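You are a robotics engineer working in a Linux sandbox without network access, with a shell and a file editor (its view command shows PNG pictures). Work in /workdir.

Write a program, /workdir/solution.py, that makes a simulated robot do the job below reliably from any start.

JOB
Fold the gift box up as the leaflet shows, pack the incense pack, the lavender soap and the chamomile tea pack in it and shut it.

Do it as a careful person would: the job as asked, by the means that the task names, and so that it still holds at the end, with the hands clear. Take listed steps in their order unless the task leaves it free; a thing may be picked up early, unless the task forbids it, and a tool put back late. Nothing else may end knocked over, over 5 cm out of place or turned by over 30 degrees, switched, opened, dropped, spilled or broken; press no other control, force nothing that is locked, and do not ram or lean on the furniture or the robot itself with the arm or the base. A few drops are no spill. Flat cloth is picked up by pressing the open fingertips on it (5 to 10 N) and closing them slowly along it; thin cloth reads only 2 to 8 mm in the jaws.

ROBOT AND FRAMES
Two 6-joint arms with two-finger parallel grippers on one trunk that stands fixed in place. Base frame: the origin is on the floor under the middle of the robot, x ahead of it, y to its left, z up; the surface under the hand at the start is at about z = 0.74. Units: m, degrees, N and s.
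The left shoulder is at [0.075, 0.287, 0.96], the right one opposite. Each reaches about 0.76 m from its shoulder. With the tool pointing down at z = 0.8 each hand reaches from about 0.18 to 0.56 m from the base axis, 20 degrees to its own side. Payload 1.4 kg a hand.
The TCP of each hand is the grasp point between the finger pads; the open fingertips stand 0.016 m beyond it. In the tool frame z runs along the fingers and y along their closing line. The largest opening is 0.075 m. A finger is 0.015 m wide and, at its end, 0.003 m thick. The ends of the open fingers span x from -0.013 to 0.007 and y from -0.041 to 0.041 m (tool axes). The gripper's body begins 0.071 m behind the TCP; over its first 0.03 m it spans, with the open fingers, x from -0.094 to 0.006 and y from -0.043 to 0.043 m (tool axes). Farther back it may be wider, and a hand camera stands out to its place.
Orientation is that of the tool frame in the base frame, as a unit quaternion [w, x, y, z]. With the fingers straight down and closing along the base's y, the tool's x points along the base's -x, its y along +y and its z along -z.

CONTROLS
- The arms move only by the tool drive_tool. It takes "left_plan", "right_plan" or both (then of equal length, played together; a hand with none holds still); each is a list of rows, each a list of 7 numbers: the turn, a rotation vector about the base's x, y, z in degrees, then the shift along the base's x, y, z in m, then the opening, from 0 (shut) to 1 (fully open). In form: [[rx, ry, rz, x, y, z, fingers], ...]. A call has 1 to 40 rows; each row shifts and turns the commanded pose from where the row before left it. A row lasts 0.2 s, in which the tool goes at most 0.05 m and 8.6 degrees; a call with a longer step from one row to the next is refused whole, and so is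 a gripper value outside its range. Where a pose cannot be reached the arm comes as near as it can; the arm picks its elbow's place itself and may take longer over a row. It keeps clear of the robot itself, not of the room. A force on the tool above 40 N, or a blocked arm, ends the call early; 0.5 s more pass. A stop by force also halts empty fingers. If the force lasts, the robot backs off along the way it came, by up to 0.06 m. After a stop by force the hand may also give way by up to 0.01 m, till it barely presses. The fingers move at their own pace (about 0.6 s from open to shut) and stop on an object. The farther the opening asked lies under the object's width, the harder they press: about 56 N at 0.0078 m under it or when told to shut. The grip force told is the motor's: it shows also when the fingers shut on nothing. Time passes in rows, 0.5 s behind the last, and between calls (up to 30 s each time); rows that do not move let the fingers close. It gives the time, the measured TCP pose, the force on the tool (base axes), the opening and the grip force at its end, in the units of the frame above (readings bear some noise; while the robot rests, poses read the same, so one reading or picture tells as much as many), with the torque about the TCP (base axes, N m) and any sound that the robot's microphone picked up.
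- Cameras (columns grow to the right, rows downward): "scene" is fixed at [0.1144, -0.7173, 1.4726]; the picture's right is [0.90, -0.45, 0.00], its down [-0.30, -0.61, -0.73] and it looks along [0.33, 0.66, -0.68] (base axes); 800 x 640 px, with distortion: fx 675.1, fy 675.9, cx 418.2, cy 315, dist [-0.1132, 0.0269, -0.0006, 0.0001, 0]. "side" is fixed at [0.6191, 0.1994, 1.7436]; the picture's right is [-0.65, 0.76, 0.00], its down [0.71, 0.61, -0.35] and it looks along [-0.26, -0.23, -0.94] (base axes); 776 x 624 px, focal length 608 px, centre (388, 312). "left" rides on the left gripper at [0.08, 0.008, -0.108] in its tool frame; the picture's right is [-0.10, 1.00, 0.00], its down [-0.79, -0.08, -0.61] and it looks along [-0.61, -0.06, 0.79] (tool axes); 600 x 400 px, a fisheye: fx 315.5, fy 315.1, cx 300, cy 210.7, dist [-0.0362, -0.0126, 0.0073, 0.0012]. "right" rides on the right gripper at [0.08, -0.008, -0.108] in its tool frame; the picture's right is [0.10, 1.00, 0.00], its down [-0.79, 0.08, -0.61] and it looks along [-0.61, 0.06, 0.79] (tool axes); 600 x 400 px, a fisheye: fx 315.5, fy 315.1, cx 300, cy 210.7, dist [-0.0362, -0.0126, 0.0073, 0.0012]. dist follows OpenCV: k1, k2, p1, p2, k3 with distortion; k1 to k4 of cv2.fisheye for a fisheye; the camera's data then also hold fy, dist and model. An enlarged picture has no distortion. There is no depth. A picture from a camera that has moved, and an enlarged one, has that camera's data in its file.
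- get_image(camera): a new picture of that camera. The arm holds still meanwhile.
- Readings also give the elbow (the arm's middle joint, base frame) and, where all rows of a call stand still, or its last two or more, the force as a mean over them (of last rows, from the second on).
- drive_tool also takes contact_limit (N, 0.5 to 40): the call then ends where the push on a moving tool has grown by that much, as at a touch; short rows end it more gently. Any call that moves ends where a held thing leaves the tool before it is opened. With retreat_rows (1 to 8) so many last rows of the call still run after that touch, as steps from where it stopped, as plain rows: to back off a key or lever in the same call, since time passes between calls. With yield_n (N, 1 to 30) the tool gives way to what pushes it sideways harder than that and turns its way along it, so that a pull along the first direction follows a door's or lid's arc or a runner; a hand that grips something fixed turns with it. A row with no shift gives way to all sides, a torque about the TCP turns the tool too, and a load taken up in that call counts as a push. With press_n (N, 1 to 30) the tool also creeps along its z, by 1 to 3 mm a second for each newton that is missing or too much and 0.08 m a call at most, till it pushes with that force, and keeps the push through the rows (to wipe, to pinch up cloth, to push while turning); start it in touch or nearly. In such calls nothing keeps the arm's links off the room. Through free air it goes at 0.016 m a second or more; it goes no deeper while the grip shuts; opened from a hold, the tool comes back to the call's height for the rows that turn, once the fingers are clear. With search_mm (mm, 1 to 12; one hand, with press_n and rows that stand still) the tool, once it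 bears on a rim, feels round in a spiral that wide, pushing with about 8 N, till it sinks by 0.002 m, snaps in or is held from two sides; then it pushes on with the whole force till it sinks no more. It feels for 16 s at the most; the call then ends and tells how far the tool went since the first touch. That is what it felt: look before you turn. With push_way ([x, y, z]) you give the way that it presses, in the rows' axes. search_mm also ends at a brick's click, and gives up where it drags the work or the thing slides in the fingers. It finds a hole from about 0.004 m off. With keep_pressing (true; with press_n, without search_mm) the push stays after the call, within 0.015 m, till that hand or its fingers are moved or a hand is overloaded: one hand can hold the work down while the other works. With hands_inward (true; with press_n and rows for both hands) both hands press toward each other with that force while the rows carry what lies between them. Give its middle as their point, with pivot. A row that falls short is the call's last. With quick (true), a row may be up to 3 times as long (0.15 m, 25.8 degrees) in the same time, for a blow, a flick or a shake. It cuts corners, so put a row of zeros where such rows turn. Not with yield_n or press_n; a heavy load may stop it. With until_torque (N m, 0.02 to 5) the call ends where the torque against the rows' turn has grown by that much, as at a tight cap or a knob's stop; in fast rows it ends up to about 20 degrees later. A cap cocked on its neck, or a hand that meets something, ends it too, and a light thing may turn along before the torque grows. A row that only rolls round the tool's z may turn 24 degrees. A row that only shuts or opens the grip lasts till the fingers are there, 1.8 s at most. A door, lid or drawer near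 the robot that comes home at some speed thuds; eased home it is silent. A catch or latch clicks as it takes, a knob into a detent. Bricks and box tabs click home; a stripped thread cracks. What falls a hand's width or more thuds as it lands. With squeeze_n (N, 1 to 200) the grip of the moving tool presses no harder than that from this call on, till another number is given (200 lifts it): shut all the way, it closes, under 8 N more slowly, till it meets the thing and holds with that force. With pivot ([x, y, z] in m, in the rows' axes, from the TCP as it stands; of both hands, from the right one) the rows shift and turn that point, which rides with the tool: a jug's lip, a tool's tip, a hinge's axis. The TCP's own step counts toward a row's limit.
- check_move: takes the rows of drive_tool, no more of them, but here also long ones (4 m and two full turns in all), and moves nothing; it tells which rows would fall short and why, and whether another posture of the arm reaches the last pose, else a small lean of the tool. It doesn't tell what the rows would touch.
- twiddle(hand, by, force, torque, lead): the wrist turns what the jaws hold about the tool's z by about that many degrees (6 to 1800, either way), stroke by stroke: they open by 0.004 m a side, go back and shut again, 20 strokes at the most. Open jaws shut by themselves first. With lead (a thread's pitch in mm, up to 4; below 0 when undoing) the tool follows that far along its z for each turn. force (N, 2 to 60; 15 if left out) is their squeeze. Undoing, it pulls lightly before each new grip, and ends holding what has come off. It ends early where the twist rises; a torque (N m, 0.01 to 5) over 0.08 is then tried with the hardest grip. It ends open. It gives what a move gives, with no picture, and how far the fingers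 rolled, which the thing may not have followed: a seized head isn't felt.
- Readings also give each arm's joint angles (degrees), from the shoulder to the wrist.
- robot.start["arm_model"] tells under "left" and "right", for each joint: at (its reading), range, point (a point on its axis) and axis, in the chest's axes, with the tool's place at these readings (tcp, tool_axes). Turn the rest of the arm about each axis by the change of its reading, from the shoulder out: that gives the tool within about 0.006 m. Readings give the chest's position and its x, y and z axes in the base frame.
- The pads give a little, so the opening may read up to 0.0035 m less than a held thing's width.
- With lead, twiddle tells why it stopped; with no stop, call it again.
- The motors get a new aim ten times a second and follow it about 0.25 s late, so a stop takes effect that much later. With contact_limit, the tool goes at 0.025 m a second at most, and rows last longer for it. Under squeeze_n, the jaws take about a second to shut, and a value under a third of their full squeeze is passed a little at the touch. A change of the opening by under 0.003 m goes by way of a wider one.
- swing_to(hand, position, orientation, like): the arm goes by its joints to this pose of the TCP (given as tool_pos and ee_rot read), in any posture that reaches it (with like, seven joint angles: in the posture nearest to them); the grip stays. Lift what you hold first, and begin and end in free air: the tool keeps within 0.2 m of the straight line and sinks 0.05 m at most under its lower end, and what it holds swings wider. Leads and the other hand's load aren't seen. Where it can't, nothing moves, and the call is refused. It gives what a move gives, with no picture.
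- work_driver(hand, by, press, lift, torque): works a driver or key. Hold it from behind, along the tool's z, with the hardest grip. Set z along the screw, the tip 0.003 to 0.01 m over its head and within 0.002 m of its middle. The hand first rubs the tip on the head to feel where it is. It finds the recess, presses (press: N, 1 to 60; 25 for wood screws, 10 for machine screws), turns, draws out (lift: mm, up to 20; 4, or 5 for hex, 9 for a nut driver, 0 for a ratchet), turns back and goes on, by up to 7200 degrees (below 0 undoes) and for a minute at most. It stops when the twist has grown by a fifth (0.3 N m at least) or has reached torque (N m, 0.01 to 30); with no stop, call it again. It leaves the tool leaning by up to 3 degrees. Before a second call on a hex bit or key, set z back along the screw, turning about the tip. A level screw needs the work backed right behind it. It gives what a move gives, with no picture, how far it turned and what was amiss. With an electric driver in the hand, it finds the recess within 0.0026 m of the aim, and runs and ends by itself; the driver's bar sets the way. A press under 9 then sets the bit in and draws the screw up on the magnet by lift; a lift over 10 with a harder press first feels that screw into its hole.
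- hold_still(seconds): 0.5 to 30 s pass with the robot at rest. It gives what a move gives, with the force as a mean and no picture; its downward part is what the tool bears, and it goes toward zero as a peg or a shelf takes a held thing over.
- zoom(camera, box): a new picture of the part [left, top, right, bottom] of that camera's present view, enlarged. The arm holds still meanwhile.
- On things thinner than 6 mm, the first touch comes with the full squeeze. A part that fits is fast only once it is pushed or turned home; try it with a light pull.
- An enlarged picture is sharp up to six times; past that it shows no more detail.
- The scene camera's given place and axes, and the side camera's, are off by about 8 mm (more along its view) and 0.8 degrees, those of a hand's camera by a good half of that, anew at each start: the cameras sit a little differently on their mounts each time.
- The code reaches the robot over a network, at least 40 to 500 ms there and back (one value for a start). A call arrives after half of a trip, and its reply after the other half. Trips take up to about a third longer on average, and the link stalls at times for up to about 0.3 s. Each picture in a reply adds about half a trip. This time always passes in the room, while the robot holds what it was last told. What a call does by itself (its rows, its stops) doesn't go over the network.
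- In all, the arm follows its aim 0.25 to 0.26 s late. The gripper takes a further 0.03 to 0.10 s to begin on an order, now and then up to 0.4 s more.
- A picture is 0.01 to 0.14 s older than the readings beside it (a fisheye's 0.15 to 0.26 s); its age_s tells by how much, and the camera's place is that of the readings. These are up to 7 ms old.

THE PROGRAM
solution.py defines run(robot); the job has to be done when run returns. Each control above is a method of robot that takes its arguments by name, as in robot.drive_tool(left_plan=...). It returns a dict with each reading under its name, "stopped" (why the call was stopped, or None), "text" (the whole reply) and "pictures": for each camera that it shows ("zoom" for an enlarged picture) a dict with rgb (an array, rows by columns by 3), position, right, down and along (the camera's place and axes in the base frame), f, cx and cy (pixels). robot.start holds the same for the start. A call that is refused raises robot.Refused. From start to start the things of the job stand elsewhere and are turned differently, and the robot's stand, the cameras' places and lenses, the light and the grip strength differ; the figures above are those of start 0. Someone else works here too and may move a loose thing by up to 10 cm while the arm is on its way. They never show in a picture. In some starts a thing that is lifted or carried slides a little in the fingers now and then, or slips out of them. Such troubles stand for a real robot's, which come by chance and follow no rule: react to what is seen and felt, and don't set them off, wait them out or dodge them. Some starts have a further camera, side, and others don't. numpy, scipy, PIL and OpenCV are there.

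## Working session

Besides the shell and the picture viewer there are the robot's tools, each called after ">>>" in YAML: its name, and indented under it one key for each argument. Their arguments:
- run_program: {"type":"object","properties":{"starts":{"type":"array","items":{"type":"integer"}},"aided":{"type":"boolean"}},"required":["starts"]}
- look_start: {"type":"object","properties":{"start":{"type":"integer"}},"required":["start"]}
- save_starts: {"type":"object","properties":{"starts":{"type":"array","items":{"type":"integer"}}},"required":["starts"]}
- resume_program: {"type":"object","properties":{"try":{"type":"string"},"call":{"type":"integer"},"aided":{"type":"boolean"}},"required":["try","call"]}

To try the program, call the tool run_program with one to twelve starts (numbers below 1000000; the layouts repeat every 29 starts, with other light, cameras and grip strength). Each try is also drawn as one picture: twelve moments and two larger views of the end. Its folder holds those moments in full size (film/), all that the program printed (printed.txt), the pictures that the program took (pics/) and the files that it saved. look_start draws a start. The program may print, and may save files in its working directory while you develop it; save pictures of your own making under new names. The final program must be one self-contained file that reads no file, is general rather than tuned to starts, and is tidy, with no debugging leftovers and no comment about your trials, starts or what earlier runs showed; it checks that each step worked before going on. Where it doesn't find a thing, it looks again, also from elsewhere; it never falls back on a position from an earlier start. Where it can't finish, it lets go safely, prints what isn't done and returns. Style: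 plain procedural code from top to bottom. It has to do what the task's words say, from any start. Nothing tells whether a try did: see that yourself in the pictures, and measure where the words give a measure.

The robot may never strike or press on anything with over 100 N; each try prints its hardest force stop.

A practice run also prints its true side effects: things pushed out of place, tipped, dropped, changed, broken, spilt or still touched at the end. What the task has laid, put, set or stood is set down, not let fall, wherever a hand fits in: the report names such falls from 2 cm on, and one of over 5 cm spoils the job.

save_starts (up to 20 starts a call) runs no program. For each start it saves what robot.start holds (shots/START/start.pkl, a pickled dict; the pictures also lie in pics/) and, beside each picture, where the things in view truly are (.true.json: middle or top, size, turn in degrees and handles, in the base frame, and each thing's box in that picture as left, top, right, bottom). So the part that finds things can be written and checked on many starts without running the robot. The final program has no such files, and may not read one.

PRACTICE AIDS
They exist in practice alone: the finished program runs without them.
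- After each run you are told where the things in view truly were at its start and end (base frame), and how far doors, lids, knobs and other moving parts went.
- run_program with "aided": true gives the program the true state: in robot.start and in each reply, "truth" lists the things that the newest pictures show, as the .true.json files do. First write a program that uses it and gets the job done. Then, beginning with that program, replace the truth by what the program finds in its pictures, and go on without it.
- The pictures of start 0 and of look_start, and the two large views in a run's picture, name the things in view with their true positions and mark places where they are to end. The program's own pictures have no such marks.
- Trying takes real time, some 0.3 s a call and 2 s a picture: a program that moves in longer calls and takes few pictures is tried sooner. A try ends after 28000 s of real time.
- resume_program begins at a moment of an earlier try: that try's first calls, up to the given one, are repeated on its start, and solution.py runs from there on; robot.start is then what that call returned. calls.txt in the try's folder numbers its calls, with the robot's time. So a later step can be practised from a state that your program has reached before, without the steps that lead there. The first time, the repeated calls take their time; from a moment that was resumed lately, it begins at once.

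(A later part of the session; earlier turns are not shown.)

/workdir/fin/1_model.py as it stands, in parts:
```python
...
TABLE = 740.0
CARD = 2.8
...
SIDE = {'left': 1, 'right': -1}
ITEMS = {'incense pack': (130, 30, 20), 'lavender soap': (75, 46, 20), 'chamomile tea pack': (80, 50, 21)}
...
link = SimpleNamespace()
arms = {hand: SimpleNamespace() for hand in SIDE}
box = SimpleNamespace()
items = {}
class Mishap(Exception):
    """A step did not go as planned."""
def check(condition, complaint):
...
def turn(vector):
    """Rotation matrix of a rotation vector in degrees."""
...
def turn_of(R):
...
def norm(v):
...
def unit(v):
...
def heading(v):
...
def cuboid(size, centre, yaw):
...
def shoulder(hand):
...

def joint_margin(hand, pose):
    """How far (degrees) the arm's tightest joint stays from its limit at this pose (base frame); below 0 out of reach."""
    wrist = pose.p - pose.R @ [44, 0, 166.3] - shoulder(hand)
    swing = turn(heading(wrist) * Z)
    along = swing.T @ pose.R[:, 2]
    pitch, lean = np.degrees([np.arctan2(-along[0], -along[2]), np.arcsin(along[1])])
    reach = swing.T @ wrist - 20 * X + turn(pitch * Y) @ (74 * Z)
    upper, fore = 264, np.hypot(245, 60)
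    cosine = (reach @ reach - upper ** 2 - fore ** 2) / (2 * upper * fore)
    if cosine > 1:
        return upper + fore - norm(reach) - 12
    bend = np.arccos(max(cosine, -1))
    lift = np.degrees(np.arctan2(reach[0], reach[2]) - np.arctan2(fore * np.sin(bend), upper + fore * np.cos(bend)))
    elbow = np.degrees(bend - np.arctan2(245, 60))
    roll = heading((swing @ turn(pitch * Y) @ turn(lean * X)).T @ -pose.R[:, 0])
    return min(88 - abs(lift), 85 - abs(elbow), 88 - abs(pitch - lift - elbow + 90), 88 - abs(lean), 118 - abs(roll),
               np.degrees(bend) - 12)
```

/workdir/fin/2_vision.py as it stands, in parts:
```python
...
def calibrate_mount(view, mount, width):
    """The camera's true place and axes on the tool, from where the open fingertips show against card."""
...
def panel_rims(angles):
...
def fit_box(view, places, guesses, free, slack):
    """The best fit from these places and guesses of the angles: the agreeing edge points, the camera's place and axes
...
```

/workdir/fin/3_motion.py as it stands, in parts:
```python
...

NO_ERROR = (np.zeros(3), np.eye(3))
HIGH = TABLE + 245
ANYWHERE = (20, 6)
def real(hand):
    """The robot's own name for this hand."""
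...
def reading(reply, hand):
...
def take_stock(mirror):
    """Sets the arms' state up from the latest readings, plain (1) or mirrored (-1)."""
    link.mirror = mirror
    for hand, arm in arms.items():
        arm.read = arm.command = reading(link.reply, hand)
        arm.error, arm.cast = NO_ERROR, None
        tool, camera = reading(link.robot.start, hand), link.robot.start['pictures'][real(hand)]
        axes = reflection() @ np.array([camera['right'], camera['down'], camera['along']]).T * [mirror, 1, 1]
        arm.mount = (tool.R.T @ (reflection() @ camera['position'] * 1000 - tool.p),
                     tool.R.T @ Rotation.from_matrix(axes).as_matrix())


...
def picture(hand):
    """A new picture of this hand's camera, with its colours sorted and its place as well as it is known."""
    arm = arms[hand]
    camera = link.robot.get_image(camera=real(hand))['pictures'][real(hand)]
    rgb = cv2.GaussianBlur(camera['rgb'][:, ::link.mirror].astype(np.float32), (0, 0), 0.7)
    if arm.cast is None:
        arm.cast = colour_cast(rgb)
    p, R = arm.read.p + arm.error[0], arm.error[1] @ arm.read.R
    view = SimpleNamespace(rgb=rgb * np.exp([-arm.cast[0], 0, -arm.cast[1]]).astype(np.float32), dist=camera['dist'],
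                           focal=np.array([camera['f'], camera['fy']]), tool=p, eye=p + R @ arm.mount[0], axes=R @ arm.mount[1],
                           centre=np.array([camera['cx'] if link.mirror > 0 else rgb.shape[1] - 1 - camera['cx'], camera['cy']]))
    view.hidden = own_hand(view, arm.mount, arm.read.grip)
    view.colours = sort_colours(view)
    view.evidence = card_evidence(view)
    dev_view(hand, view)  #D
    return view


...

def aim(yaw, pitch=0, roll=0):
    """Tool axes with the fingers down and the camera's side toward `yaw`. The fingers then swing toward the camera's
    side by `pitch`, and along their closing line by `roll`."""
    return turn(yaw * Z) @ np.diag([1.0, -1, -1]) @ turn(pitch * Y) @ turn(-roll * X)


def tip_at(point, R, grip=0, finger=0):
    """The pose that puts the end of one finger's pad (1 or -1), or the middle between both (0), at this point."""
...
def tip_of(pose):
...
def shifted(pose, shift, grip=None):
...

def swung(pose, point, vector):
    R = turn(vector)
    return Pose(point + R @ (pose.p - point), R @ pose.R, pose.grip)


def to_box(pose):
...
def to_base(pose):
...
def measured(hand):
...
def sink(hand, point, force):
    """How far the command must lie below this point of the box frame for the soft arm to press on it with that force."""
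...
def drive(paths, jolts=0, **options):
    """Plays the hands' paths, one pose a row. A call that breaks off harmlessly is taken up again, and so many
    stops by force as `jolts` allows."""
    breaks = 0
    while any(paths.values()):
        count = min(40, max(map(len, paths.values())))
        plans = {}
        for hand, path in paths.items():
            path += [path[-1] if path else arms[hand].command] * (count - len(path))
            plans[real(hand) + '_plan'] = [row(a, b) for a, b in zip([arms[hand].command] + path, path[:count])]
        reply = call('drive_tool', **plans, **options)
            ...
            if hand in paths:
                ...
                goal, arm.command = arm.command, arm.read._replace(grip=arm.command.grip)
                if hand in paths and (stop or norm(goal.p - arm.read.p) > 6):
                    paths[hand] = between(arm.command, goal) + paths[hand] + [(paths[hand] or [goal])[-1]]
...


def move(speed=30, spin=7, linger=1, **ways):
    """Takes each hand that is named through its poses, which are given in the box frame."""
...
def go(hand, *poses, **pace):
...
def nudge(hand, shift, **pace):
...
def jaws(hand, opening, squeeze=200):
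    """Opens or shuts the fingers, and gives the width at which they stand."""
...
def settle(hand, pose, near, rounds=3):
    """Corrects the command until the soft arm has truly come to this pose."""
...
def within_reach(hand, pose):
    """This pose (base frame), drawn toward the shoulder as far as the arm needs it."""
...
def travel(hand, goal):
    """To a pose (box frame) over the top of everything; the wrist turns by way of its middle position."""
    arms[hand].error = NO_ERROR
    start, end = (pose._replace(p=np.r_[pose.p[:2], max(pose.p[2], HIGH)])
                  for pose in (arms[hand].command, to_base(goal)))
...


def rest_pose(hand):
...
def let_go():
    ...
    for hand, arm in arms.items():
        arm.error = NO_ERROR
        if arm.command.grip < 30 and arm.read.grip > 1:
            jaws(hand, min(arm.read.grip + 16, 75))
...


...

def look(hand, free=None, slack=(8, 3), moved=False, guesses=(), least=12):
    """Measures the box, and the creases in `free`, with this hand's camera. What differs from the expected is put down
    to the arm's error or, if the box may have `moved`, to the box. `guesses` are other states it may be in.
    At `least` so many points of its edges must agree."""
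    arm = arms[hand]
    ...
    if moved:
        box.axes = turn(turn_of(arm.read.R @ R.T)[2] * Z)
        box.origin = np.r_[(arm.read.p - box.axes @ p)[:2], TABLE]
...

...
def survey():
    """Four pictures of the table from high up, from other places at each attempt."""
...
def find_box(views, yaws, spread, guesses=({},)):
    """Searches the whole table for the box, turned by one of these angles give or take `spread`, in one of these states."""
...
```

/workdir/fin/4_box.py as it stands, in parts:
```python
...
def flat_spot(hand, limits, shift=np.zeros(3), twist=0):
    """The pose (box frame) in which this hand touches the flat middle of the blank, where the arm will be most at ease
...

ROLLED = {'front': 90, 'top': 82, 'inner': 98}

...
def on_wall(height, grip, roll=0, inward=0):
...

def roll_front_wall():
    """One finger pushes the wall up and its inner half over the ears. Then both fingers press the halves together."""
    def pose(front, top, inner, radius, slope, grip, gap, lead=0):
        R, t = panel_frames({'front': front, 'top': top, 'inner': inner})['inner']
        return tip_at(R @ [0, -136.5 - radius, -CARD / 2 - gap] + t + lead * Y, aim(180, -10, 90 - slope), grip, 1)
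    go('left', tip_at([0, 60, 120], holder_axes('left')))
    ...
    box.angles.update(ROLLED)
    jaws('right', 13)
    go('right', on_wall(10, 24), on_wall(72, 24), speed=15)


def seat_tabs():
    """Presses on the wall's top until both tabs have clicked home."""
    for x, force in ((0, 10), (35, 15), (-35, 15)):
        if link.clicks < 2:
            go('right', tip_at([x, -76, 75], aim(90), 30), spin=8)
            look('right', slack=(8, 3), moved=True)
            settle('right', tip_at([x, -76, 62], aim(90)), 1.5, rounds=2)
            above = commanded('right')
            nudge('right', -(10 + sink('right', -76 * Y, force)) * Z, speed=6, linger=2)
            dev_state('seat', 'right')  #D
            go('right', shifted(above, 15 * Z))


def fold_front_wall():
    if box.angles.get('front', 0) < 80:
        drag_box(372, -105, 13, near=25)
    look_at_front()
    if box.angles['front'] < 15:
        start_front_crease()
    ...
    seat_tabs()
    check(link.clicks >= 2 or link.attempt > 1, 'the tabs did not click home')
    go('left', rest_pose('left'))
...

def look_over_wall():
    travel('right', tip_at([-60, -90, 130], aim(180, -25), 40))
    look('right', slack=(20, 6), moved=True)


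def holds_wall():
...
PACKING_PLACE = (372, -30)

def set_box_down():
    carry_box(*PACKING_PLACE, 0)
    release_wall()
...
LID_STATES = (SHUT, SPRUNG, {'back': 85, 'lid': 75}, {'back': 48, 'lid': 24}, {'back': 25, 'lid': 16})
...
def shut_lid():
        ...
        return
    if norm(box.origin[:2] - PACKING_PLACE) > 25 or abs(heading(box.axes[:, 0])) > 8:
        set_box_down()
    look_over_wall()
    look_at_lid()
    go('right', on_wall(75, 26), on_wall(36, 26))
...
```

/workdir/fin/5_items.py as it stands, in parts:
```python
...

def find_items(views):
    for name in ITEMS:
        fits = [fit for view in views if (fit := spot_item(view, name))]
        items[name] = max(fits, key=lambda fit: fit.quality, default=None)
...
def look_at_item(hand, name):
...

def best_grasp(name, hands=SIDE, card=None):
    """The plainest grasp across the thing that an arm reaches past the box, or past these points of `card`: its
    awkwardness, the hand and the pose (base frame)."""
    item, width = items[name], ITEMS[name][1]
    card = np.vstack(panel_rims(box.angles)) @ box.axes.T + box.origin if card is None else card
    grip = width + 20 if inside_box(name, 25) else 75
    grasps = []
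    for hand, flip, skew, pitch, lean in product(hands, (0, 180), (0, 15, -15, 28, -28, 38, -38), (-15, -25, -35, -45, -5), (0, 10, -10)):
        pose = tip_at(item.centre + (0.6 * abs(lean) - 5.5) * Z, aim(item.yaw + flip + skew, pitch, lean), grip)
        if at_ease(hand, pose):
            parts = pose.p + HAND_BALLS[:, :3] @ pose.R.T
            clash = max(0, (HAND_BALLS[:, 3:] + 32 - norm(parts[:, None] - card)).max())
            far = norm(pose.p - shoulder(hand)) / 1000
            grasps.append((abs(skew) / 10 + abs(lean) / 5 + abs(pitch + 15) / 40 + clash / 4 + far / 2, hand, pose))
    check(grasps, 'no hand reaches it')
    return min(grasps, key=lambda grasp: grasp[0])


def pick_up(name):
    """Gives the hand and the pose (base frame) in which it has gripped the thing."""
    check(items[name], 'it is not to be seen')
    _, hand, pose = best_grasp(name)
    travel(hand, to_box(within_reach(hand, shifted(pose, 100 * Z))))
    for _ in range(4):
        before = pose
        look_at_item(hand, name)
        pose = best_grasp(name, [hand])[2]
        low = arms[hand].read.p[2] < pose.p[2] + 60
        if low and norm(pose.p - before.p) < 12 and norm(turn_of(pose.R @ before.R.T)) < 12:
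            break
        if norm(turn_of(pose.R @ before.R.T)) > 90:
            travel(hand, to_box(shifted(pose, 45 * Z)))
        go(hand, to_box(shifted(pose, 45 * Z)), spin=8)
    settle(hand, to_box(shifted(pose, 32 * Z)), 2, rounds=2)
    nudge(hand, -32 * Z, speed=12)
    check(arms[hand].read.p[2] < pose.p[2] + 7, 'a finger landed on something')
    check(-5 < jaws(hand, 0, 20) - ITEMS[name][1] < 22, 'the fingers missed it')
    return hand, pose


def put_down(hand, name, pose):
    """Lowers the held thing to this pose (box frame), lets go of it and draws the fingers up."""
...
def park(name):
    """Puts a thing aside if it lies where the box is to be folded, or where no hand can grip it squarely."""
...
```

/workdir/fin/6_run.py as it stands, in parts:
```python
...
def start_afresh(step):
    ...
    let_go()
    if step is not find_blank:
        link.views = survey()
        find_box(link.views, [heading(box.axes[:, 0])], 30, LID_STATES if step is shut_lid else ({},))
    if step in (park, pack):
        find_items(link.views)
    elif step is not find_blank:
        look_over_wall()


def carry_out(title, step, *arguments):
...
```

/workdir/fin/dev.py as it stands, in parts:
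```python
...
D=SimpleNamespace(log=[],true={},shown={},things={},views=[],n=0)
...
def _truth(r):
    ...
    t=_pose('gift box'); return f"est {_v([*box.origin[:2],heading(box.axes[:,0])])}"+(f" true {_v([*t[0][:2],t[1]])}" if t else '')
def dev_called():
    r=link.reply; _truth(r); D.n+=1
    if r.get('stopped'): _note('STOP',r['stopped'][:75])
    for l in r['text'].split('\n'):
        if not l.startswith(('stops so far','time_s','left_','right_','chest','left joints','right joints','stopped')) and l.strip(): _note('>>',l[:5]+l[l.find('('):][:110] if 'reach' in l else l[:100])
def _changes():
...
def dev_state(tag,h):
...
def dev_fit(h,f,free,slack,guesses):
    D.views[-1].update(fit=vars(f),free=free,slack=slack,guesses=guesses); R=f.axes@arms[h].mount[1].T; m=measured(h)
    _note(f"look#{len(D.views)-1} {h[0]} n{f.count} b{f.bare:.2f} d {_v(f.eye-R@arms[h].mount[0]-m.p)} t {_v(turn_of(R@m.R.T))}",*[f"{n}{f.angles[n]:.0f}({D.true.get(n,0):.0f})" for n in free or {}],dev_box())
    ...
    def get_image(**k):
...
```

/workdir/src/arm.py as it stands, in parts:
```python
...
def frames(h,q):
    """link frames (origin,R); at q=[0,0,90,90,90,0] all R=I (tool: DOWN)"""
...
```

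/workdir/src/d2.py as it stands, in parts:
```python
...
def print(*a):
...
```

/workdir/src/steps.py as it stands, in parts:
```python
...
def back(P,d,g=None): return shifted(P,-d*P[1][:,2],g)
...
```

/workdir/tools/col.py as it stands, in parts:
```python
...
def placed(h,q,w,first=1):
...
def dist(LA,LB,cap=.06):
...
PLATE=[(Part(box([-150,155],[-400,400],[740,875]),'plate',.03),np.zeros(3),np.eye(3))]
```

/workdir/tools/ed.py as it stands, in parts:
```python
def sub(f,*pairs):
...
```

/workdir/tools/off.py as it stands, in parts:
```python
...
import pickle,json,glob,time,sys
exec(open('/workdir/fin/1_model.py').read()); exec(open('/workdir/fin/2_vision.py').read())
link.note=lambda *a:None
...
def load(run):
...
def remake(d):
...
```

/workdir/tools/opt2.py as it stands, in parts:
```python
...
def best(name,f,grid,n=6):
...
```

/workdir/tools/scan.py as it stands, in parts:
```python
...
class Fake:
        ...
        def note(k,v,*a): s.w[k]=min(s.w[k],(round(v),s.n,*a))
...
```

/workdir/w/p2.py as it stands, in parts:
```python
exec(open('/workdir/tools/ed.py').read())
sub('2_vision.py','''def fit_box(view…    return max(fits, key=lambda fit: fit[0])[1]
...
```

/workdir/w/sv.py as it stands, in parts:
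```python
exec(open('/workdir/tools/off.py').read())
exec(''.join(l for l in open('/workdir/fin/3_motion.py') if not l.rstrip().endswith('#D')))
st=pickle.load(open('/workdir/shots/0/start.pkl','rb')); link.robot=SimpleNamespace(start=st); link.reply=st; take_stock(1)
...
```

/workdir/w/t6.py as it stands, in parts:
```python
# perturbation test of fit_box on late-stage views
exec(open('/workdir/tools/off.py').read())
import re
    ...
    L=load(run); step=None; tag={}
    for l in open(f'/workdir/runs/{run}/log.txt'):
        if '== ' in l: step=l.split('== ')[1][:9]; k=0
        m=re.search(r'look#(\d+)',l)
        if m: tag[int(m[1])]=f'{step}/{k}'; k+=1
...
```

```bash
cd /workdir; cat > w/t9.py <<'E'
# refit all logged looks, compare
exec(open('/workdir/tools/off.py').read())
import re,collections
res=collections.defaultdict(list)
for run in sys.argv[1:]:
    L=load(run); tag={}
    for l in open(f'/workdir/runs/{run}/log.txt'):
        if '== ' in l: step=l.split('== ')[1].strip(); k=0
        m=re.search(r'look#(\d+)',l)
        if m and step[-1]=='0': tag[int(m[1])]=step[:-2][-12:]+f"/{L[int(m[1])]['h'][0]}{L[int(m[1])]['slack'][0]}"; k+=1
    for i,t in tag.items():
        d=L[i]
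        if len(res[t])>=2*(sys.argv.index(run)): continue
        v=remake(d); o=d['fit']
        f=fit_box(v,[(d['origin'],d['axes'])],[d['angles']]+[{**d['angles'],**g} for g in d['guesses']],d['free'] or {},d['slack'])
        tipf=lambda eye,A:(lambda R:eye-R@d['mount'][0]+16*R[:,2])(A@d['mount'][1].T)
        dp=tipf(f.eye,f.axes)-tipf(o['eye'],o['axes'])
        fr=list(d['free'] or {})
        res[t].append(np.r_[o['count'],f.count,dp,[f.angles[n]-d['true'].get(n,0) for n in fr][-1:] or [0],[o['angles'][n]-d['true'].get(n,0) for n in fr][-1:] or [0]])
for t,r in res.items():
    r=np.array(r); print(t.ljust(17),len(r),'n %3.0f->%3.0f min %3.0f'%(r[:,0].mean(),r[:,1].mean(),r[:,1].min()),'dp',r[:,2:5].mean(0),'max',abs(r[:,2:5]).max(0),'ang new',r[:,5].round().astype(int),'old',r[:,6].round().astype(int))
E
python3 w/t9.py 058_start0 058_start11 058_start2 058_start6 | sed 's/old \[0[ 0]*\]//; s/ang new \[0[ 0]*\]//'
```

```text
nd the blank/l25  4 n 152->152 min 108 dp [-0.  0. -0.] max [0.1 0.1 0.1]  
nd the blank/l8   4 n 129->129 min  95 dp [-0.1  0.  -0. ] max [0.2 0.1 0.1]  
nd the blank/r25  4 n 147->148 min  99 dp [-0.  0. -0.] max [0.2 0.2 0.1]  
nd the blank/r8   4 n 130->131 min  90 dp [ 0.  -0.1 -0.1] max [0.1 0.1 0.3]  
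 far side up/r20  8 n 177->178 min 148 dp [ 0.  0. -0.] max [0.2 0.2 0.3]  
near side up/r12  4 n  75-> 75 min  67 dp [-0.   0.1  0.1] max [0.  0.2 0.2]  
near side up/r4   8 n  73-> 72 min  61 dp [-0.  -0.  -0.1] max [0.1 0.2 0.3]  
 the ears in/r8   8 n  69-> 91 min  67 dp [0.2 0.4 0.2] max [1.5 2.7 1.4] ang new [ 0  1  1  1 -1  0  0  0] old [100 100 106  95  95  96 106 101]
 the ears in/l8   4 n  63->105 min  92 dp [-0. -0.  0.] max [0.6 0.9 0.3] ang new [  4   1 -12   1] old [100 107  89 107]
e front wall/r12  8 n 139->198 min 162 dp [-1.3 -0.5  0. ] max [2.6 1.9 1.3] ang new [ 0 -1  0 -1  0 -1 -1 -1] old [ 0 -1  0 -1  0 -1 -1 -1]
e front wall/r8   8 n  47-> 64 min  58 dp [-0.1 -0.5 -0.2] max [1.1 2.2 0.6] ang new [-2  0 -4  0 -3  0 -3  0] old [-2  0 -4  0 -3  0 -3  0]
e front wall/r4   4 n 103->155 min 133 dp [-2.4  0.3  1. ] max [3.7 0.6 1.2]  
he back wall/r20  4 n  92->166 min 151 dp [-2.2  0.4  0.7] max [4.1 1.6 1. ]  
he back wall/l12  4 n  86->158 min 137 dp [-1.6  1.8  0. ] max [3.7 2.4 1.6] ang new [-4 -9  1 -7] old [13  8 16  8]
he near wing/l10  4 n  56-> 94 min  81 dp [-1.2  4.6  0.6] max [ 3.7 11.2  1. ] ang new [-1  0 -1 -1] old [89 90 89 89]
the far wing/l10  4 n  58-> 89 min  82 dp [-0.3  6.8  0.3] max [ 0.7 15.8  0.3] ang new [-1 -1 -1  0] old [89 89 89 90]
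old the flap/l10  4 n  33-> 46 min  23 dp [ 0.1  0.4 -0. ] max [2.  4.  0.1] ang new [4 7 8 7] old [77 80 81 80]
 for packing/r20  4 n  48->145 min  98 dp [-2.9  2.7  0. ] max [ 9.  11.8  0.3]  
 for packing/r8   4 n  52->142 min  99 dp [-2.5  0.9  0.3] max [6.9 5.  1.3] ang new [ 1 -1  0  0] old [ 0 -1  1 -1]
incense pack/r12  3 n  35-> 96 min  81 dp [ 1.8  4.4 -1.2] max [6.6 9.2 2.6]  
incense pack/r6   3 n  30-> 98 min  81 dp [ 1.7  1.3 -2.2] max [7.6 3.  3.8]  
avender soap/l12  2 n  40-> 62 min  54 dp [ -1.3 -17.1   1.1] max [ 1.5 28.   1.1]  
avender soap/l6   2 n  40-> 80 min  76 dp [ -2.2 -10.1   2. ] max [ 3.4 13.2  2.8]  
ile tea pack/l12  3 n  44-> 70 min  62 dp [ 0.   3.6 -0. ] max [ 0.8 21.3  0.7]  
ile tea pack/l6   3 n  43-> 90 min  77 dp [-1.3  4.6 -1. ] max [ 2.3 20.5  1.3]  
shut the lid/r20  5 n  47->139 min  86 dp [ 0.1  0.3 -0.1] max [9.9 3.9 2.4]  
shut the lid/l12  3 n  54->168 min  97 dp [-1.2  4.7  0.3] max [7.2 7.3 0.9] ang new [ 0 -2  3] old [77 79 78]
shut the lid/l15  3 n  55->216 min 181 dp [-10.5   5.4   1.9] max [14.5  8.6  2.5] ang new [ -3 -11  -4] old [-3 -5  2]
 far side up/r12  3 n  72-> 72 min  69 dp [ 0.   0.  -0.1] max [0.1 0.1 0.1]  
 far side up/r4   7 n  69-> 69 min  64 dp [-0. -0. -0.] max [0.1 0.1 0.2]  
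 far side up/l10  3 n 109->111 min 108 dp [0.2 0.6 0. ] max [0.3 2.  0. ] ang new [-1 -3 -4] old [13 18 14]
 far side up/l6   3 n  67-> 77 min  64 dp [-0.5  1.6 -0.3] max [1.  4.3 0.7] ang new [5 1 3] old [22 19 20]
 far side up/l12  3 n  91->103 min  98 dp [-0.5 -4.6 -0.6] max [0.7 7.  1.3] ang new [ 0  4 -4] old [-3  3 -4]
near side up/l10  3 n  64-> 68 min  62 dp [1.2 1.1 0.1] max [2.6 1.7 1. ] ang new [ 5 -1 43] old [28 25 40]
near side up/l6   2 n  42-> 38 min  36 dp [ 1.  -1.9 -0.3] max [1.2 2.4 0.3] ang new [3 6] old [12 13]
near side up/l12  2 n  85-> 87 min  65 dp [-0.2  1.   0.3] max [0.3 1.8 0.8] ang new [-4 -3] old [-4 -3]
avender soap/r12  1 n  54-> 82 min  82 dp [ 0.1 -0.3 -0.3] max [0.1 0.3 0.3]  
avender soap/r6   1 n  55-> 95 min  95 dp [-0.4 -0.6  0.2] max [0.4 0.6 0.2]  
shut the lid/r8   1 n  39->114 min 114 dp [ 1.9 -2.6  0.3] max [1.9 2.6 0.3] ang new [-3] old [-3]
```

```bash
cd /workdir; cat tools/col.py | head -60; grep -n "reach" runs/058_start6/log.txt | cut -c1-200 | head -12; grep -n "lavende" runs/058_start6/log.txt | cut -c1-120 | head
```

```text
import numpy as np,sys
sys.path.insert(0,'/workdir/tools')
from geo import *
class Part:
    def __init__(s,P,name,step=.012):
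        H=ConvexHull(P); eq=np.unique(H.equations.round(5),axis=0); s.eq=eq; s.name=name; s.V=P[H.vertices]
        E=set()
        for i,t in enumerate(H.simplices):
            for k in range(3):
                if np.abs(H.equations[i]-H.equations[H.neighbors[i,k]]).max()>1e-4: E.add(tuple(sorted((t[(k+1)%3],t[(k+2)%3]))))
        pts=[s.V]
        for a,b in E:
            n=int(np.linalg.norm(P[a]-P[b])/step)
            if n: pts.append(P[a]+np.arange(1,n+1)[:,None]/(n+1)*(P[b]-P[a]))
        s.P=np.vstack(pts); s.c=s.V.mean(0); s.r=np.linalg.norm(s.V-s.c,axis=1).max()
LN=['','up','fore','wr','roll','hand','f+','f-']
PARTS=[[Part(P,f'{LN[i]}{j}') for j,P in enumerate(L)] for i,L in enumerate(LINK+[finger(1,0),finger(-1,0)])]
def placed(h,q,w,first=1):
    F=frames(h,q); p,R=F[-1]; F=F+[(p+R[:,1]*w/2,R),(p-R[:,1]*w/2,R)]
    return [(a,p,R) for (p,R),L in list(zip(F,PARTS))[first:] for a in L]
def pd(A,B):
    def one(A,B):
        a,p,R=A;b,q,S=B
        P=(a.P@R.T+p-q)@S
        return (P@b.eq[:,:3].T+b.eq[:,3]).max(1).min()
    return min(one(A,B),one(B,A))
def dist(LA,LB,cap=.06):
    best=(cap,'','')
    ca=np.array([p+R@a.c for a,p,R in LA]);cb=np.array([p+R@a.c for a,p,R in LB])
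    lb=np.linalg.norm(ca[:,None]-cb[None],axis=2)-np.array([a.r for a,_,_ in LA])[:,None]-np.array([a.r for a,_,_ in LB])[None]
    for k in np.argsort(lb.ravel()):
        a,b=divmod(k,len(LB))
        if lb[a,b]>best[0]: break
        d=pd(LA[a],LB[b])
        if d<best[0]: best=(d,LA[a][0].name,LB[b][0].name)
    return best
PLATE=[(Part(box([-150,155],[-400,400],[740,875]),'plate',.03),np.zeros(3),np.eye(3))]
4:10 item#3 survey lavende q0.85 at 237,345,750,108 inbox 89,407,10 err 8,-2,0,1
15:42 == clear the lavender soap out of the way 0
16:48 item#10 near lavende q0.89 at 229,350,751,107 inbox 101,408,11 err 0,3,1,0
18:49 item#11 near lavende q0.94 at 226,349,748,-73 inbox 98,408,8 err -3,2,-2,0
24:53 == clear the lavender soap out of the way 1
27:70 item#15 survey lavende q0.90 at 230,349,750,107 inbox 91,409,10 err 1,2,0,0
187:917 == pack the lavender soap 0
188:922 item#89 near lavende q0.92 at 228,351,752,107 inbox -146,380,12 err -1,4,2,0
194:926 == pack the lavender soap 1
197:943 item#93 survey lavende q0.80 at 230,349,750,-73 inbox -161,373,10 err 1,2,0,0
```

```bash
cd /workdir; sed -n 15,30p runs/058_start6/log.txt | cut -c1-200; cat > w/t10.py <<'E'
import sys; sys.path.insert(0,'/workdir/tools')
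import col
from col import aik,placed,dist,PLATE
exec(open('/workdir/fin/1_model.py').read())
src=open('/workdir/fin/3_motion.py').read(); exec(src[src.index('def aim('):src.index('def swung')])
np.set_printoptions(precision=0,suppress=True)
q,m=aik('left',np.array([.4,.3,.8]),aim(180))
F=col.frames('left',q); p0,R0=F[-1]
for a,p,R in placed('left',q,.075,3):
    V=(a.V@R.T+p-p0)@R0*1000; print(a.name,V.min(0),V.max(0))
for yaw in (107,287):
  for pitch,lean,grip in product((-5,-25),(0,10,-10,15,-15),(75,62)):
    pose=tip_at([229,347,744.5+.6*abs(lean)],aim(yaw,pitch,lean),grip)
    q,m=aik('left',pose.p/1000,pose.R)
    if m>0: d=dist(placed('left',q,grip/1000,2),PLATE); print(yaw,pitch,lean,grip,round(m),round(d[0]*1000),d[1],end=' | ')
E
python3 w/t10.py
```

```text
42 == clear the lavender soap out of the way 0
48 item#10 near lavende q0.89 at 229,350,751,107 inbox 101,408,11 err 0,3,1,0
49 >> left (row 2: the arm would meet the robot's body; short by 0.004 m and 0.0 degrees)
49 item#11 near lavende q0.94 at 226,349,748,-73 inbox 98,408,8 err -3,2,-2,0
51 >> left (row 1: the arm would meet the robot's body; short by 0.01 m and 5.0 degrees)
52 >> left (row 1: the arm would meet the robot's body; short by 0.011 m and 5.0 degrees)
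52 >> left (row 1: the arm would meet the robot's body; short by 0.01 m and 5.0 degrees)
53 >> left (row 1: the arm would meet the robot's body; short by 0.009 m and 5.0 degrees)
53 !! the arm cannot follow its path
53 == clear the lavender soap out of the way 1
70 find_box [5858, 5857] est 305,-63,23 true 309,-69,22
70 item#15 survey incense q0.71 at 642,-312,750,-10 inbox 214,-360,10 err 4,10,0,2
70 item#15 survey lavende q0.90 at 230,349,750,107 inbox 91,409,10 err 1,2,0,0
70 item#15 survey chamomi q0.84 at 468,374,750,106 inbox 320,340,10 err 2,0,0,0
70 == clear the chamomile tea pack out of the way 0
70 == fold the far side up 0
wr0 [ -74.  -40. -270.] [ -14.   40. -210.]
wr1 [ -89.  -30. -240.] [ -64.   30. -166.]
wr2 [-136.  -30. -196.] [ -79.   30. -136.]
roll0 [ -73.  -29. -191.] [ -15.   29. -130.]
hand0 [ -72.  -28. -135.] [-16.  28. -88.]
hand1 [-94. -43. -90.] [  6.  43. -68.]
hand2 [ -20.  -12. -130.] [  72.   12. -118.]
hand3 [  66.  -22. -136.] [  96.   22. -106.]
f+0 [-34.  37. -11.] [ 7. 44. 16.]
f+1 [-58.  37. -33.] [  7.  52. -11.]
f+2 [-98.  37. -62.] [  7.  62. -33.]
f+3 [-47.  37. -76.] [  7.  62. -62.]
f-0 [-34. -44. -11.] [  7. -37.  16.]
f-1 [-58. -52. -33.] [  7. -37. -11.]
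f-2 [-98. -61. -62.] [  7. -37. -33.]
f-3 [-47. -61. -76.] [  7. -37. -62.]
107 -5 0 75 18 11 f-3 | 107 -5 0 62 18 17 f-3 | 107 -5 10 75 9 -3 f-3 | 107 -5 10 62 9 3 f-3 | 107 -5 -10 75 28 24 f-2 | 107 -5 -10 62 28 30 f-3 | 107 -5 15 75 4 -9 f-3 | 107 -5 15 62 4 -3 f-3 | 107 -5 -15 75 33 29 f-2 | 107 -5 -15 62 33 36 f-2 | 107 -25 0 75 16 2 f-3 | 107 -25 0 62 16 8 f-3 | 107 -25 10 75 10 -11 f-3 | 107 -25 10 62 10 -5 f-3 | 107 -25 -10 75 14 17 f-2 | 107 -25 -10 62 14 20 f-3 | 107 -25 15 75 5 -16 f-3 | 107 -25 15 62 5 -11 f-3 | 107 -25 -15 75 13 20 f-2 | 107 -25 -15 62 13 26 f-2 | 287 -5 0 75 18 -5 f+2 | 287 -5 0 62 18 1 f+2 | 287 -5 10 75 28 8 f+2 | 287 -5 10 62 28 11 f+2 | 287 -5 -10 75 8 -14 f+2 | 287 -5 -10 62 8 -7 f+2 | 287 -5 15 75 33 11 f+2 | 287 -5 15 62 33 17 f+2 | 287 -5 -15 75 4 -19 f+2 | 287 -5 -15 62 4 -13 f+2 | 287 -25 0 75 13 -1 f+2 | 287 -25 0 62 13 5 f+2 | 287 -25 10 75 12 11 f+2 | 287 -25 10 62 12 17 f+2 | 287 -25 -10 75 11 -15 f+2 | 287 -25 -10 62 11 -8 f+2 | 287 -25 15 75 11 17 f+2 | 287 -25 15 62 11 21 f+2 | 287 -25 -15 75 6 -18 f+2 | 287 -25 -15 62 6 -14 f+2 | 
```

```bash
cd /workdir; cat > w/p3.py <<'E'
exec(open('/workdir/tools/ed.py').read())
sub('1_model.py','''

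def joint_margin(''','''

def joint_margin(''')
s=open('/workdir/fin/1_model.py').read()
s+='''

# The hand's bulk in its own axes: the centres and radii of the camera, the motor, the fingers and their sliders.
HAND_BALLS = np.array([(82, 0, -120, 30), (-44, 0, -100, 45),
                       *((x, s * y, z, 14) for s in (1, -1) for x, y, z in ((-12, 32, -5), (-84, 48, -58), (-7, 48, -62)))])


def at_ease(hand, pose):
    """Whether the arm reaches this pose (base frame) and the room above it, clear of the robot's own stand."""
    parts = pose.p + HAND_BALLS[:, :3] @ pose.R.T
    return (parts[:, 0] - HAND_BALLS[:, 3]).min() > 177 and min(joint_margin(hand, shifted(pose, up * Z)) for up in (0, 45)) > 6
'''
open('/workdir/fin/1_model.py','w').write(s)
sub('3_motion.py','''NO_ERROR = (np.zeros(3), np.eye(3))
''','',
'''        arm.error, arm.cast = NO_ERROR, None
''','''        arm.error = arm.bias = (np.zeros(3), np.eye(3))
        arm.cast = None
''',
'''    """Sets the arms' state up from the latest readings, plain (1) or mirrored (-1)."""''',
'''    """Sets the arms' state up from the latest readings, plain (1) or mirrored (-1). A hand truly lies off its reading
    by a shift and a turn: `bias` is their usual size, `error` what the latest look showed."""''',
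'''def call(control, **arguments):…    return link.reply
''','''def ask(control, **arguments):
    """Calls one of the robot's controls, and counts the clicks that it hears."""
    try:
        reply = getattr(link.robot, control)(**arguments)
    except link.robot.Refused as refusal:
        raise Mishap(f'the robot refused a call ({refusal})')
    link.clicks += sum(line.count('click') for line in reply['text'].split('\\n') if line.startswith('heard'))
    dev_called(reply)  #D
    return reply


def call(control, **arguments):
    link.reply = ask(control, **arguments)
    for hand, arm in arms.items():
        arm.read = reading(link.reply, hand)
    return link.reply
''',
'''link.robot.get_image(camera=real(hand))''','''ask('get_image', camera=real(hand))''',
'''(stop or norm(goal.p - arm.read.p) > 6):''','''(stop or paths[hand] or norm(goal.p - arm.read.p) > (15 if breaks else 6)):''',
'''    arms[hand].error = NO_ERROR
    start''','''    arms[hand].error = arms[hand].bias
    start''',
'''        arm.error = NO_ERROR
        if arm''','''        arm.error = arm.bias
        if arm''',
'''        arm.error = NO_ERROR
    for x''','''        arm.error = arm.bias
    for x''',
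'''turn_of(arm.read.R @ R.T)[2] * Z)''','''turn_of(arm.bias[1] @ arm.read.R @ R.T)[2] * Z)''',
'''    At `least` so many points of its edges must agree."""''','''    `slack` is the expected error of its place and turn; at `least` so many points of its edges must agree."""''',
'least=12','least=20')
sub('4_box.py','''def flat_spot(…    raise Mishap('the blank does not slide to its place')
''','''def flat_spot(hand, y, limits, shift=np.zeros(3), twist=0):
    """The pose (box frame) in which this hand touches the blank at this Y, where the arm will be most at ease once the
    blank has been shifted and twisted by so much."""
    x = np.clip(345 - (box.origin + box.axes @ (turn(twist * Z) @ (y * Y) + shift))[0], *limits)
    return tip_at([x, y, 0], box.axes.T @ aim(180 - 30 * SIDE[hand], -8))


def calibrate(hand):
    """Measures over the flat blank how the camera sits on this hand, and how the hand lies off its readings."""
    arm, y = arms[hand], 160 if hand == 'left' else -45
    travel(hand, shifted(flat_spot(hand, y, (-55, 20)), 90 * Z, 75))
    look(hand, slack=ANYWHERE, moved=True)
    spot = shifted(flat_spot(hand, y, (-55, 20)), 45 * Z, 75)
    go(hand, spot, linger=3)
    arm.mount = calibrate_mount(picture(hand), arm.mount, arm.read.grip)
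    seen, read = [], []
    for outward in (-30, 130):
        go(hand, shifted(spot, box.axes.T @ [0, outward * SIDE[hand], 45]), linger=3)
        look(hand, moved=True, least=50)
        seen.append(measured(hand))
        read.append(arm.read)
    seen_way, read_way = seen[1].p - seen[0].p, read[1].p - read[0].p
    tilt = turn((heading(read_way) - heading(seen_way)) * Z) @ seen[0].R @ read[0].R.T
    link.note('bias', hand, turn_of(tilt), [round(TABLE + a.p[2] - b.p[2], 1) for a, b in zip(seen, read)], round(norm(seen_way) - norm(read_way), 1))  #D
    check(abs(norm(seen_way) - norm(read_way)) < 10 and norm(turn_of(tilt)) < 10, 'the blank has moved meanwhile')
    arm.bias = ((TABLE + seen[0].p[2] - read[0].p[2]) * Z, tilt)
    look(hand, moved=True)
    travel(hand, rest_pose(hand))


def find_blank():
    """Finds the blank, calibrates both hands over it, and finds the things to pack."""
    find_box(survey(), (0, 180), 60)
    if box.axes[0, 0] < 0:
        take_stock(-link.mirror)
        find_box(survey(), (0,), 60)
    for hand in SIDE:
        calibrate(hand)
    find_items(survey())


def drag_spot(hand, shift, twist):
    """The spot nearest to this hand's end of the blank that it can follow: far apart, the fingers turn the blank best."""
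    limits = (-60, 70) if box.angles.get('side+', 0) < 10 else (-15, 15)
    for y in (300, 260, 215, 160) if hand == 'left' else (-160, -105, -45) if box.angles.get('front', 0) < 5 else (-45,):
        spot = flat_spot(hand, y, limits, shift, twist)
        if all(at_ease(hand, to_base(spot._replace(p=p))) for p in (spot.p, turn(twist * Z) @ spot.p + shift)):
            break
    return spot


def drag_box(x, y, yaw, near):
    """Presses on the blank with both hands and slides it to this place, stroke by stroke."""
    for stroke in range(11):
        shift, twist = box.axes.T @ ([x, y, TABLE] - box.origin), turn_of(turn(yaw * Z) @ box.axes.T)[2]
        if max(norm(shift), abs(twist) / 0.45) < near + 2 * max(0, stroke - 3):
            return
        share = 1 / max(1, norm(shift) / 80, abs(twist) / 16)
        shift, twist = share * shift, share * twist
        spots = {hand: drag_spot(hand, shift, twist) for hand in SIDE}
        link.note('drag', shift[:2], round(twist), [spot.p[:2] for spot in spots.values()])  #D
        for hand, spot in spots.items():
            if not stroke:
                travel(hand, shifted(spot, 70 * Z))
        move(**{hand: [shifted(spot, 70 * Z), shifted(spot, 12 * Z)] for hand, spot in spots.items()})
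        ways = {}
        for hand, spot in spots.items():
            way = turn(twist * Z) @ spot.p + shift - spot.p
            way += 0.15 * way + min(14, 2 * norm(way)) * unit(way)
            ways[hand] = [shifted(spot, along + (CARD - sink(hand, spot.p + along, 6)) * Z) for along in (0 * way, way)]
        move(**{hand: way[:1] for hand, way in ways.items()}, speed=8)
        move(**{hand: way[1:] for hand, way in ways.items()}, speed=10, linger=2)
        box.origin, box.axes = box.origin + box.axes @ shift, box.axes @ turn(twist * Z)
        move(**{hand: [shifted(measured(hand), up * Z, 0) for up in (5, 80)] for hand in SIDE}, speed=15)
        look('right', slack=ANYWHERE, moved=True)
    raise Mishap('the blank does not slide to its place')
''',
'''ROLLED = {'front': 90, 'top': 82, 'inner': 98}''','''ROLLED = {'front': 90, 'top': 82, 'inner': 98, 'side+': 88, 'side-': 88}''',
'''    jaws('right', 13)
    go('right', on_wall(10, 24), on_wall(72, 24), speed=15)


def seat_tabs():
    """Presses on the wall's top until both tabs have clicked home."""
    for x, force in ((0, 10), (35, 15), (-35, 15)):
        if link.clicks < 2:
''','''    jaws('right', 13)
    stroke_inner_wall()


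def stroke_inner_wall():
    """Presses the wall's halves together, and lets the pads slide down them, which takes the tabs into their slots."""
    if link.clicks < 2:
        go('right', on_wall(15, 13), speed=8)
        jaws('right', 0)
        jaws('right', 0, 9)
        nudge('right', -(8 + sink('right', -78 * Y, 17)) * Z, speed=4, linger=2)
        dev_state('stroke', 'right')  #D
        jaws('right', 0, 4)
        jaws('right', 13)
    go('right', on_wall(12, 24), on_wall(72, 24), speed=15)


def seat_tabs():
    """Presses on the wall's top until both tabs have clicked home."""
    for x, force in ((0, 10), (0, 18)):
        if link.clicks < 2:
''',
'''        roll_front_wall()
    seat_tabs()''','''        roll_front_wall()
    elif link.clicks < 2:
        go('right', on_wall(75, 30), on_wall(15, 30), speed=15)
        stroke_inner_wall()
    seat_tabs()''',
'''link.attempt > 1, 'the tabs''','''link.attempt > 2, 'the tabs''',
'''    travel('right', tip_at([-60, -90, 130], aim(180, -25), 40))
    look('right', slack=(20, 6), moved=True)''','''    travel('right', tip_at([-50, -80, 130], aim(180, -15), 40))
    look('right', slack=ANYWHERE, moved=True)''',
'''def set_box_down():
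''','''def at_packing_place(near):
    return max(norm(box.origin[:2] - PACKING_PLACE), 3 * abs(heading(box.axes[:, 0]))) < near


def set_box_down():
''',
'''    if norm(box.origin[:2] - PACKING_PLACE) > 25 or abs(heading(box.axes[:, 0])) > 8:
        set_box_down()
    look_over_wall()
''','''    look_over_wall()
    if not at_packing_place(25):
        set_box_down()
        look_over_wall()
''')
sub('5_items.py','''# X, Y and the direction…-19, 90)}
''','''# In the box frame: X, Y and the direction of the long side; and the corners of the room that each thing may take up,
# clear of the wings, the flap and the things that follow it.
PLACES = {'incense pack': (0, 48, 0), 'lavender soap': (38, -19, 90), 'chamomile tea pack': (-36, -19, 90)}
ROOM = {'incense pack': ((-81, 24), (81, 78)), 'lavender soap': ((2, -67), (81, 76)), 'chamomile tea pack': ((-81, -67), (81, 76))}
''','''HAND_BALLS = …22)])
''','',
'''def find_items(views):
''','''def find_items(views):
    link.views = views
''',
'give=4)','give=1.5)',
'''def at_ease(…> 6


''','',
'''def best_grasp(name, hands=SIDE, card=None):…    return hand, pose
''','''def best_grasp(name, hands=SIDE, card=None):
    """The plainest grasp across the thing that an arm reaches past the box, or past these points of `card`: its
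    awkwardness, the hand and the pose (base frame). With none, the awkwardness is infinite."""
    item, width = items[name], ITEMS[name][1]
    card = np.vstack(panel_rims(box.angles)) @ box.axes.T + box.origin if card is None else card
    grip, floor = (width + 20, CARD) if inside_box(name) else (75, 0)
    grasps = [(np.inf, None, None)]
    for hand, flip, skew, pitch, lean in product(hands, (0, 180), (0, 15, -15, 28, -28), (-15, -25, -35, -45, -5), (0, 10, -10)):
        pose = tip_at([*item.centre[:2], TABLE + floor + 4.5 + 0.6 * abs(lean)], aim(item.yaw + flip + skew, pitch, lean), grip)
        if at_ease(hand, pose):
            parts = pose.p + HAND_BALLS[:, :3] @ pose.R.T
            clash = max(0, (HAND_BALLS[:, 3:] + 32 - norm(parts[:, None] - card)).max())
            far = norm(pose.p - shoulder(hand)) / 1000
            grasps.append((abs(skew) / 10 + abs(lean) / 5 + abs(pitch + 15) / 40 + clash / 4 + far / 2, hand, pose))
    return min(grasps, key=lambda grasp: grasp[0])


def shoving_way(name, hand):
    """The first and last pose (base frame) of shut fingers that push the thing toward the middle of the arm's reach."""
    item = items[name]
    way = unit((shoulder(hand) + 400 * X - item.centre) * [1, 1, 0])
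    half = np.array(ITEMS[name]) / 2
    depth = (half / (abs(way @ turn(item.yaw * Z)) + 1e-6)).min()
    ways = []
    for gap, yaw, pitch, lean in product((20, 10, 0), range(0, 360, 15), (-10, -25, -45), (0, 20, -20, 35, -35, 50, -50)):
        start = tip_at([*(item.centre - (depth + gap) * way)[:2], TABLE + 6], aim(yaw, pitch, lean))
        end = shifted(start, (gap + 60) * way)
        if start.R[2, 2] < -0.6 and at_ease(hand, start) and at_ease(hand, end):
            ways.append((abs(lean) - pitch - 30 * abs(start.R[:, 1] @ way) - 3 * gap, start, end))
    check(ways, 'no hand reaches it')
    return min(ways, key=lambda way: way[0])[1:]


def shove(name):
    hand = min(SIDE, key=lambda hand: norm(items[name].centre - shoulder(hand)))
    lookout = tip_at([max(items[name].centre[0], 300), items[name].centre[1], TABLE + 90],
                     aim(heading(shoulder(hand) - items[name].centre), -15), 75)
    if items[name].centre[0] < 300:
        lookout = tip_at([260, items[name].centre[1], TABLE + 110], aim(180 - 80 * SIDE[hand], -10), 75)
    lookout = to_box(within_reach(hand, lookout))
    travel(hand, lookout)
    look_at_item(hand, name)
    start, end = map(to_box, shoving_way(name, hand))
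    go(hand, shifted(start, 45 * Z))
    settle(hand, shifted(start, 30 * Z), 3, rounds=2)
    nudge(hand, -30 * Z, speed=8)
    nudge(hand, end.p - start.p, speed=10)
    go(hand, shifted(end, 45 * Z), lookout)
    look_at_item(hand, name)


def pick_up(name):
    """Gives the hand and the pose (base frame) in which it has gripped the thing."""
    for _ in range(3):
        if not best_grasp(name)[1]:
            shove(name)
    _, hand, pose = best_grasp(name)
    check(hand, 'no hand reaches it')
    travel(hand, to_box(within_reach(hand, shifted(pose, 100 * Z))))
    for _ in range(5):
        before = pose
        look_at_item(hand, name)
        pose = best_grasp(name, [hand])[2]
        check(pose, 'this hand does not reach it')
        low = arms[hand].read.p[2] < pose.p[2] + 60
        if low and norm(pose.p - before.p) < 12 and norm(turn_of(pose.R @ before.R.T)) < 17:
            break
        if norm(turn_of(pose.R @ before.R.T)) > 90:
            travel(hand, to_box(shifted(pose, 45 * Z)))
        go(hand, to_box(shifted(pose, 45 * Z)), spin=8)
    settle(hand, to_box(shifted(pose, 32 * Z)), 2, rounds=2)
    nudge(hand, -32 * Z, speed=8)
    dev_state('grasp', hand)  #D
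    check(to_base(measured(hand)).p[2] < pose.p[2] + 9, 'a finger landed on something')
    check(-5 < jaws(hand, 0, 20) - ITEMS[name][1] < 22, 'the fingers missed it')
    return hand, pose


def holds(hand, name):
    return arms[hand].command.grip == 0 and arms[hand].read.grip > ITEMS[name][1] - 12
''',
'''    above = shifted(pose, 55 * Z)…speed=10)
''','''    settle(hand, shifted(pose, 55 * Z), 1.5, rounds=2)
    check(holds(hand, name), 'it slipped out of the fingers')
    nudge(hand, -57 * Z, speed=10)
    check(measured(hand).p[2] < pose.p[2] + 9, 'it has come down on something')
''',
'''def inside_box(name, margin=0):…    look_at_item(hand, name)
    travel(hand, rest_pose(hand))
    check(inside_box(name), 'it does not lie well in the box')


def look_into_box(hand, name):
    travel(hand, tip_at([0, -10, 110], aim(120), 75))
    look(hand, slack=(20, 6), moved=True)
    look_at_item(hand, name)
''','''def inside_box(name):
    return (abs((items[name].centre - box.origin) @ box.axes)[:2] < (90, 85)).all()


def lies_well(name):
    rim = ((cuboid(ITEMS[name], items[name].centre, items[name].yaw) - box.origin) @ box.axes)[:, :2]
    return (rim > ROOM[name][0]).all() and (rim < ROOM[name][1]).all()


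def carry_in(hand, name, grasp):
    """Carries the thing low, past the open lid, and sets it down on the box's floor. If that fails, it is put back."""
    x, y, direction = PLACES[name]
    start = to_box(shifted(grasp, 0, 0))
    height = tip_of(start)[2] + (0 if inside_box(name) else CARD)

    def pose(x, y, height, yaw):
        twist = turn((yaw - heading(np.cross(start.R[:, 1], -Z))) * Z)
        return tip_at([x, y, height], twist @ start.R)
    yaw = max((direction, direction + 180), key=lambda yaw: joint_margin(hand, to_base(pose(x, y, 60, yaw))))
    way = [start, shifted(start, 40 * Z)]
    if start.p[1] > 130:
        way += [pose(160, max(start.p[1] - 60, 150), 60, 100), pose(155, 110, 90, 95), pose(120, 25, 90, 95)]
    else:
        way += [shifted(start, 80 * Z)]
    way += [pose(x, y, 85, yaw)]
    way_back = [to_base(pose) for pose in way[::-1]]
    go(hand, *way[1:], speed=25, spin=8)
    try:
        check(holds(hand, name), 'it slipped out of the fingers')
        look(hand, slack=ANYWHERE, moved=True)
        check(at_packing_place(45), 'the box has been moved')
        go(hand, pose(x, y, height + 60, yaw))
        look(hand, slack=(6, 3), moved=True)
        put_down(hand, name, pose(x, y, height, yaw))
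    except Mishap:
        if holds(hand, name):
            go(hand, *map(to_box, way_back[:-1]), speed=25, spin=8)
            put_down(hand, name, to_box(way_back[-1]))
        raise


def pack(name):
    if not at_packing_place(30):
        set_box_down()
    check(items[name], 'it is not to be seen')
    if inside_box(name):
        travel('left', tip_at([0, -10, 110], aim(120), 75))
        look('left', slack=ANYWHERE, moved=True)
        look_at_item('left', name)
        travel('left', rest_pose('left'))
        if lies_well(name):
            return
    elif best_grasp(name)[0] >= 1.5:
        park(name)
    hand, grasp = pick_up(name)
    carry_in(hand, name, grasp)
    jaws(hand, 75)
    look(hand, slack=(6, 3))
    look_at_item(hand, name)
    travel(hand, rest_pose(hand))
    check(lies_well(name), 'it does not lie well in the box')
''')
sub('6_run.py','''    if step is not find_blank:…look_over_wall()
''','''    if step is not find_blank:
        views = survey()
        find_box(views, [heading(box.axes[:, 0])], 30, LID_STATES if step is shut_lid else ({},))
        if step in (park, pack):
            find_items(views)
        if step is not shut_lid:
            look_over_wall()
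            travel('right', rest_pose('right'))
''')
sub('dev.py','''def dev_called():
    r=link.reply; _truth(r); D.n+=1''','''def dev_called(r):
    _truth(r); D.n+=1''',
"fit=vars(f)","fit={**vars(f),'angles':dict(f.angles)}",
'''; get=robot.get_image…except Exception: pass''','',
"'right joints','stopped'","'right joints','stopped','picture','scene','left:','right:'")
E
python3 w/p3.py; grep -n "NO_ERROR" fin/*; ./build.sh; grep -c "stops so far" runs/058_start2/log.txt; grep -m3 -A3 get_image runs/058_start2/calls.txt | cut -c1-200
```

```text
328
2 3.4 s get_image
3 3.7 s get_image
4 7.3 s drive_tool
5 7.4 s get_image
6 7.6 s get_image
7 9.4 s drive_tool
8 23.3 s drive_tool
```

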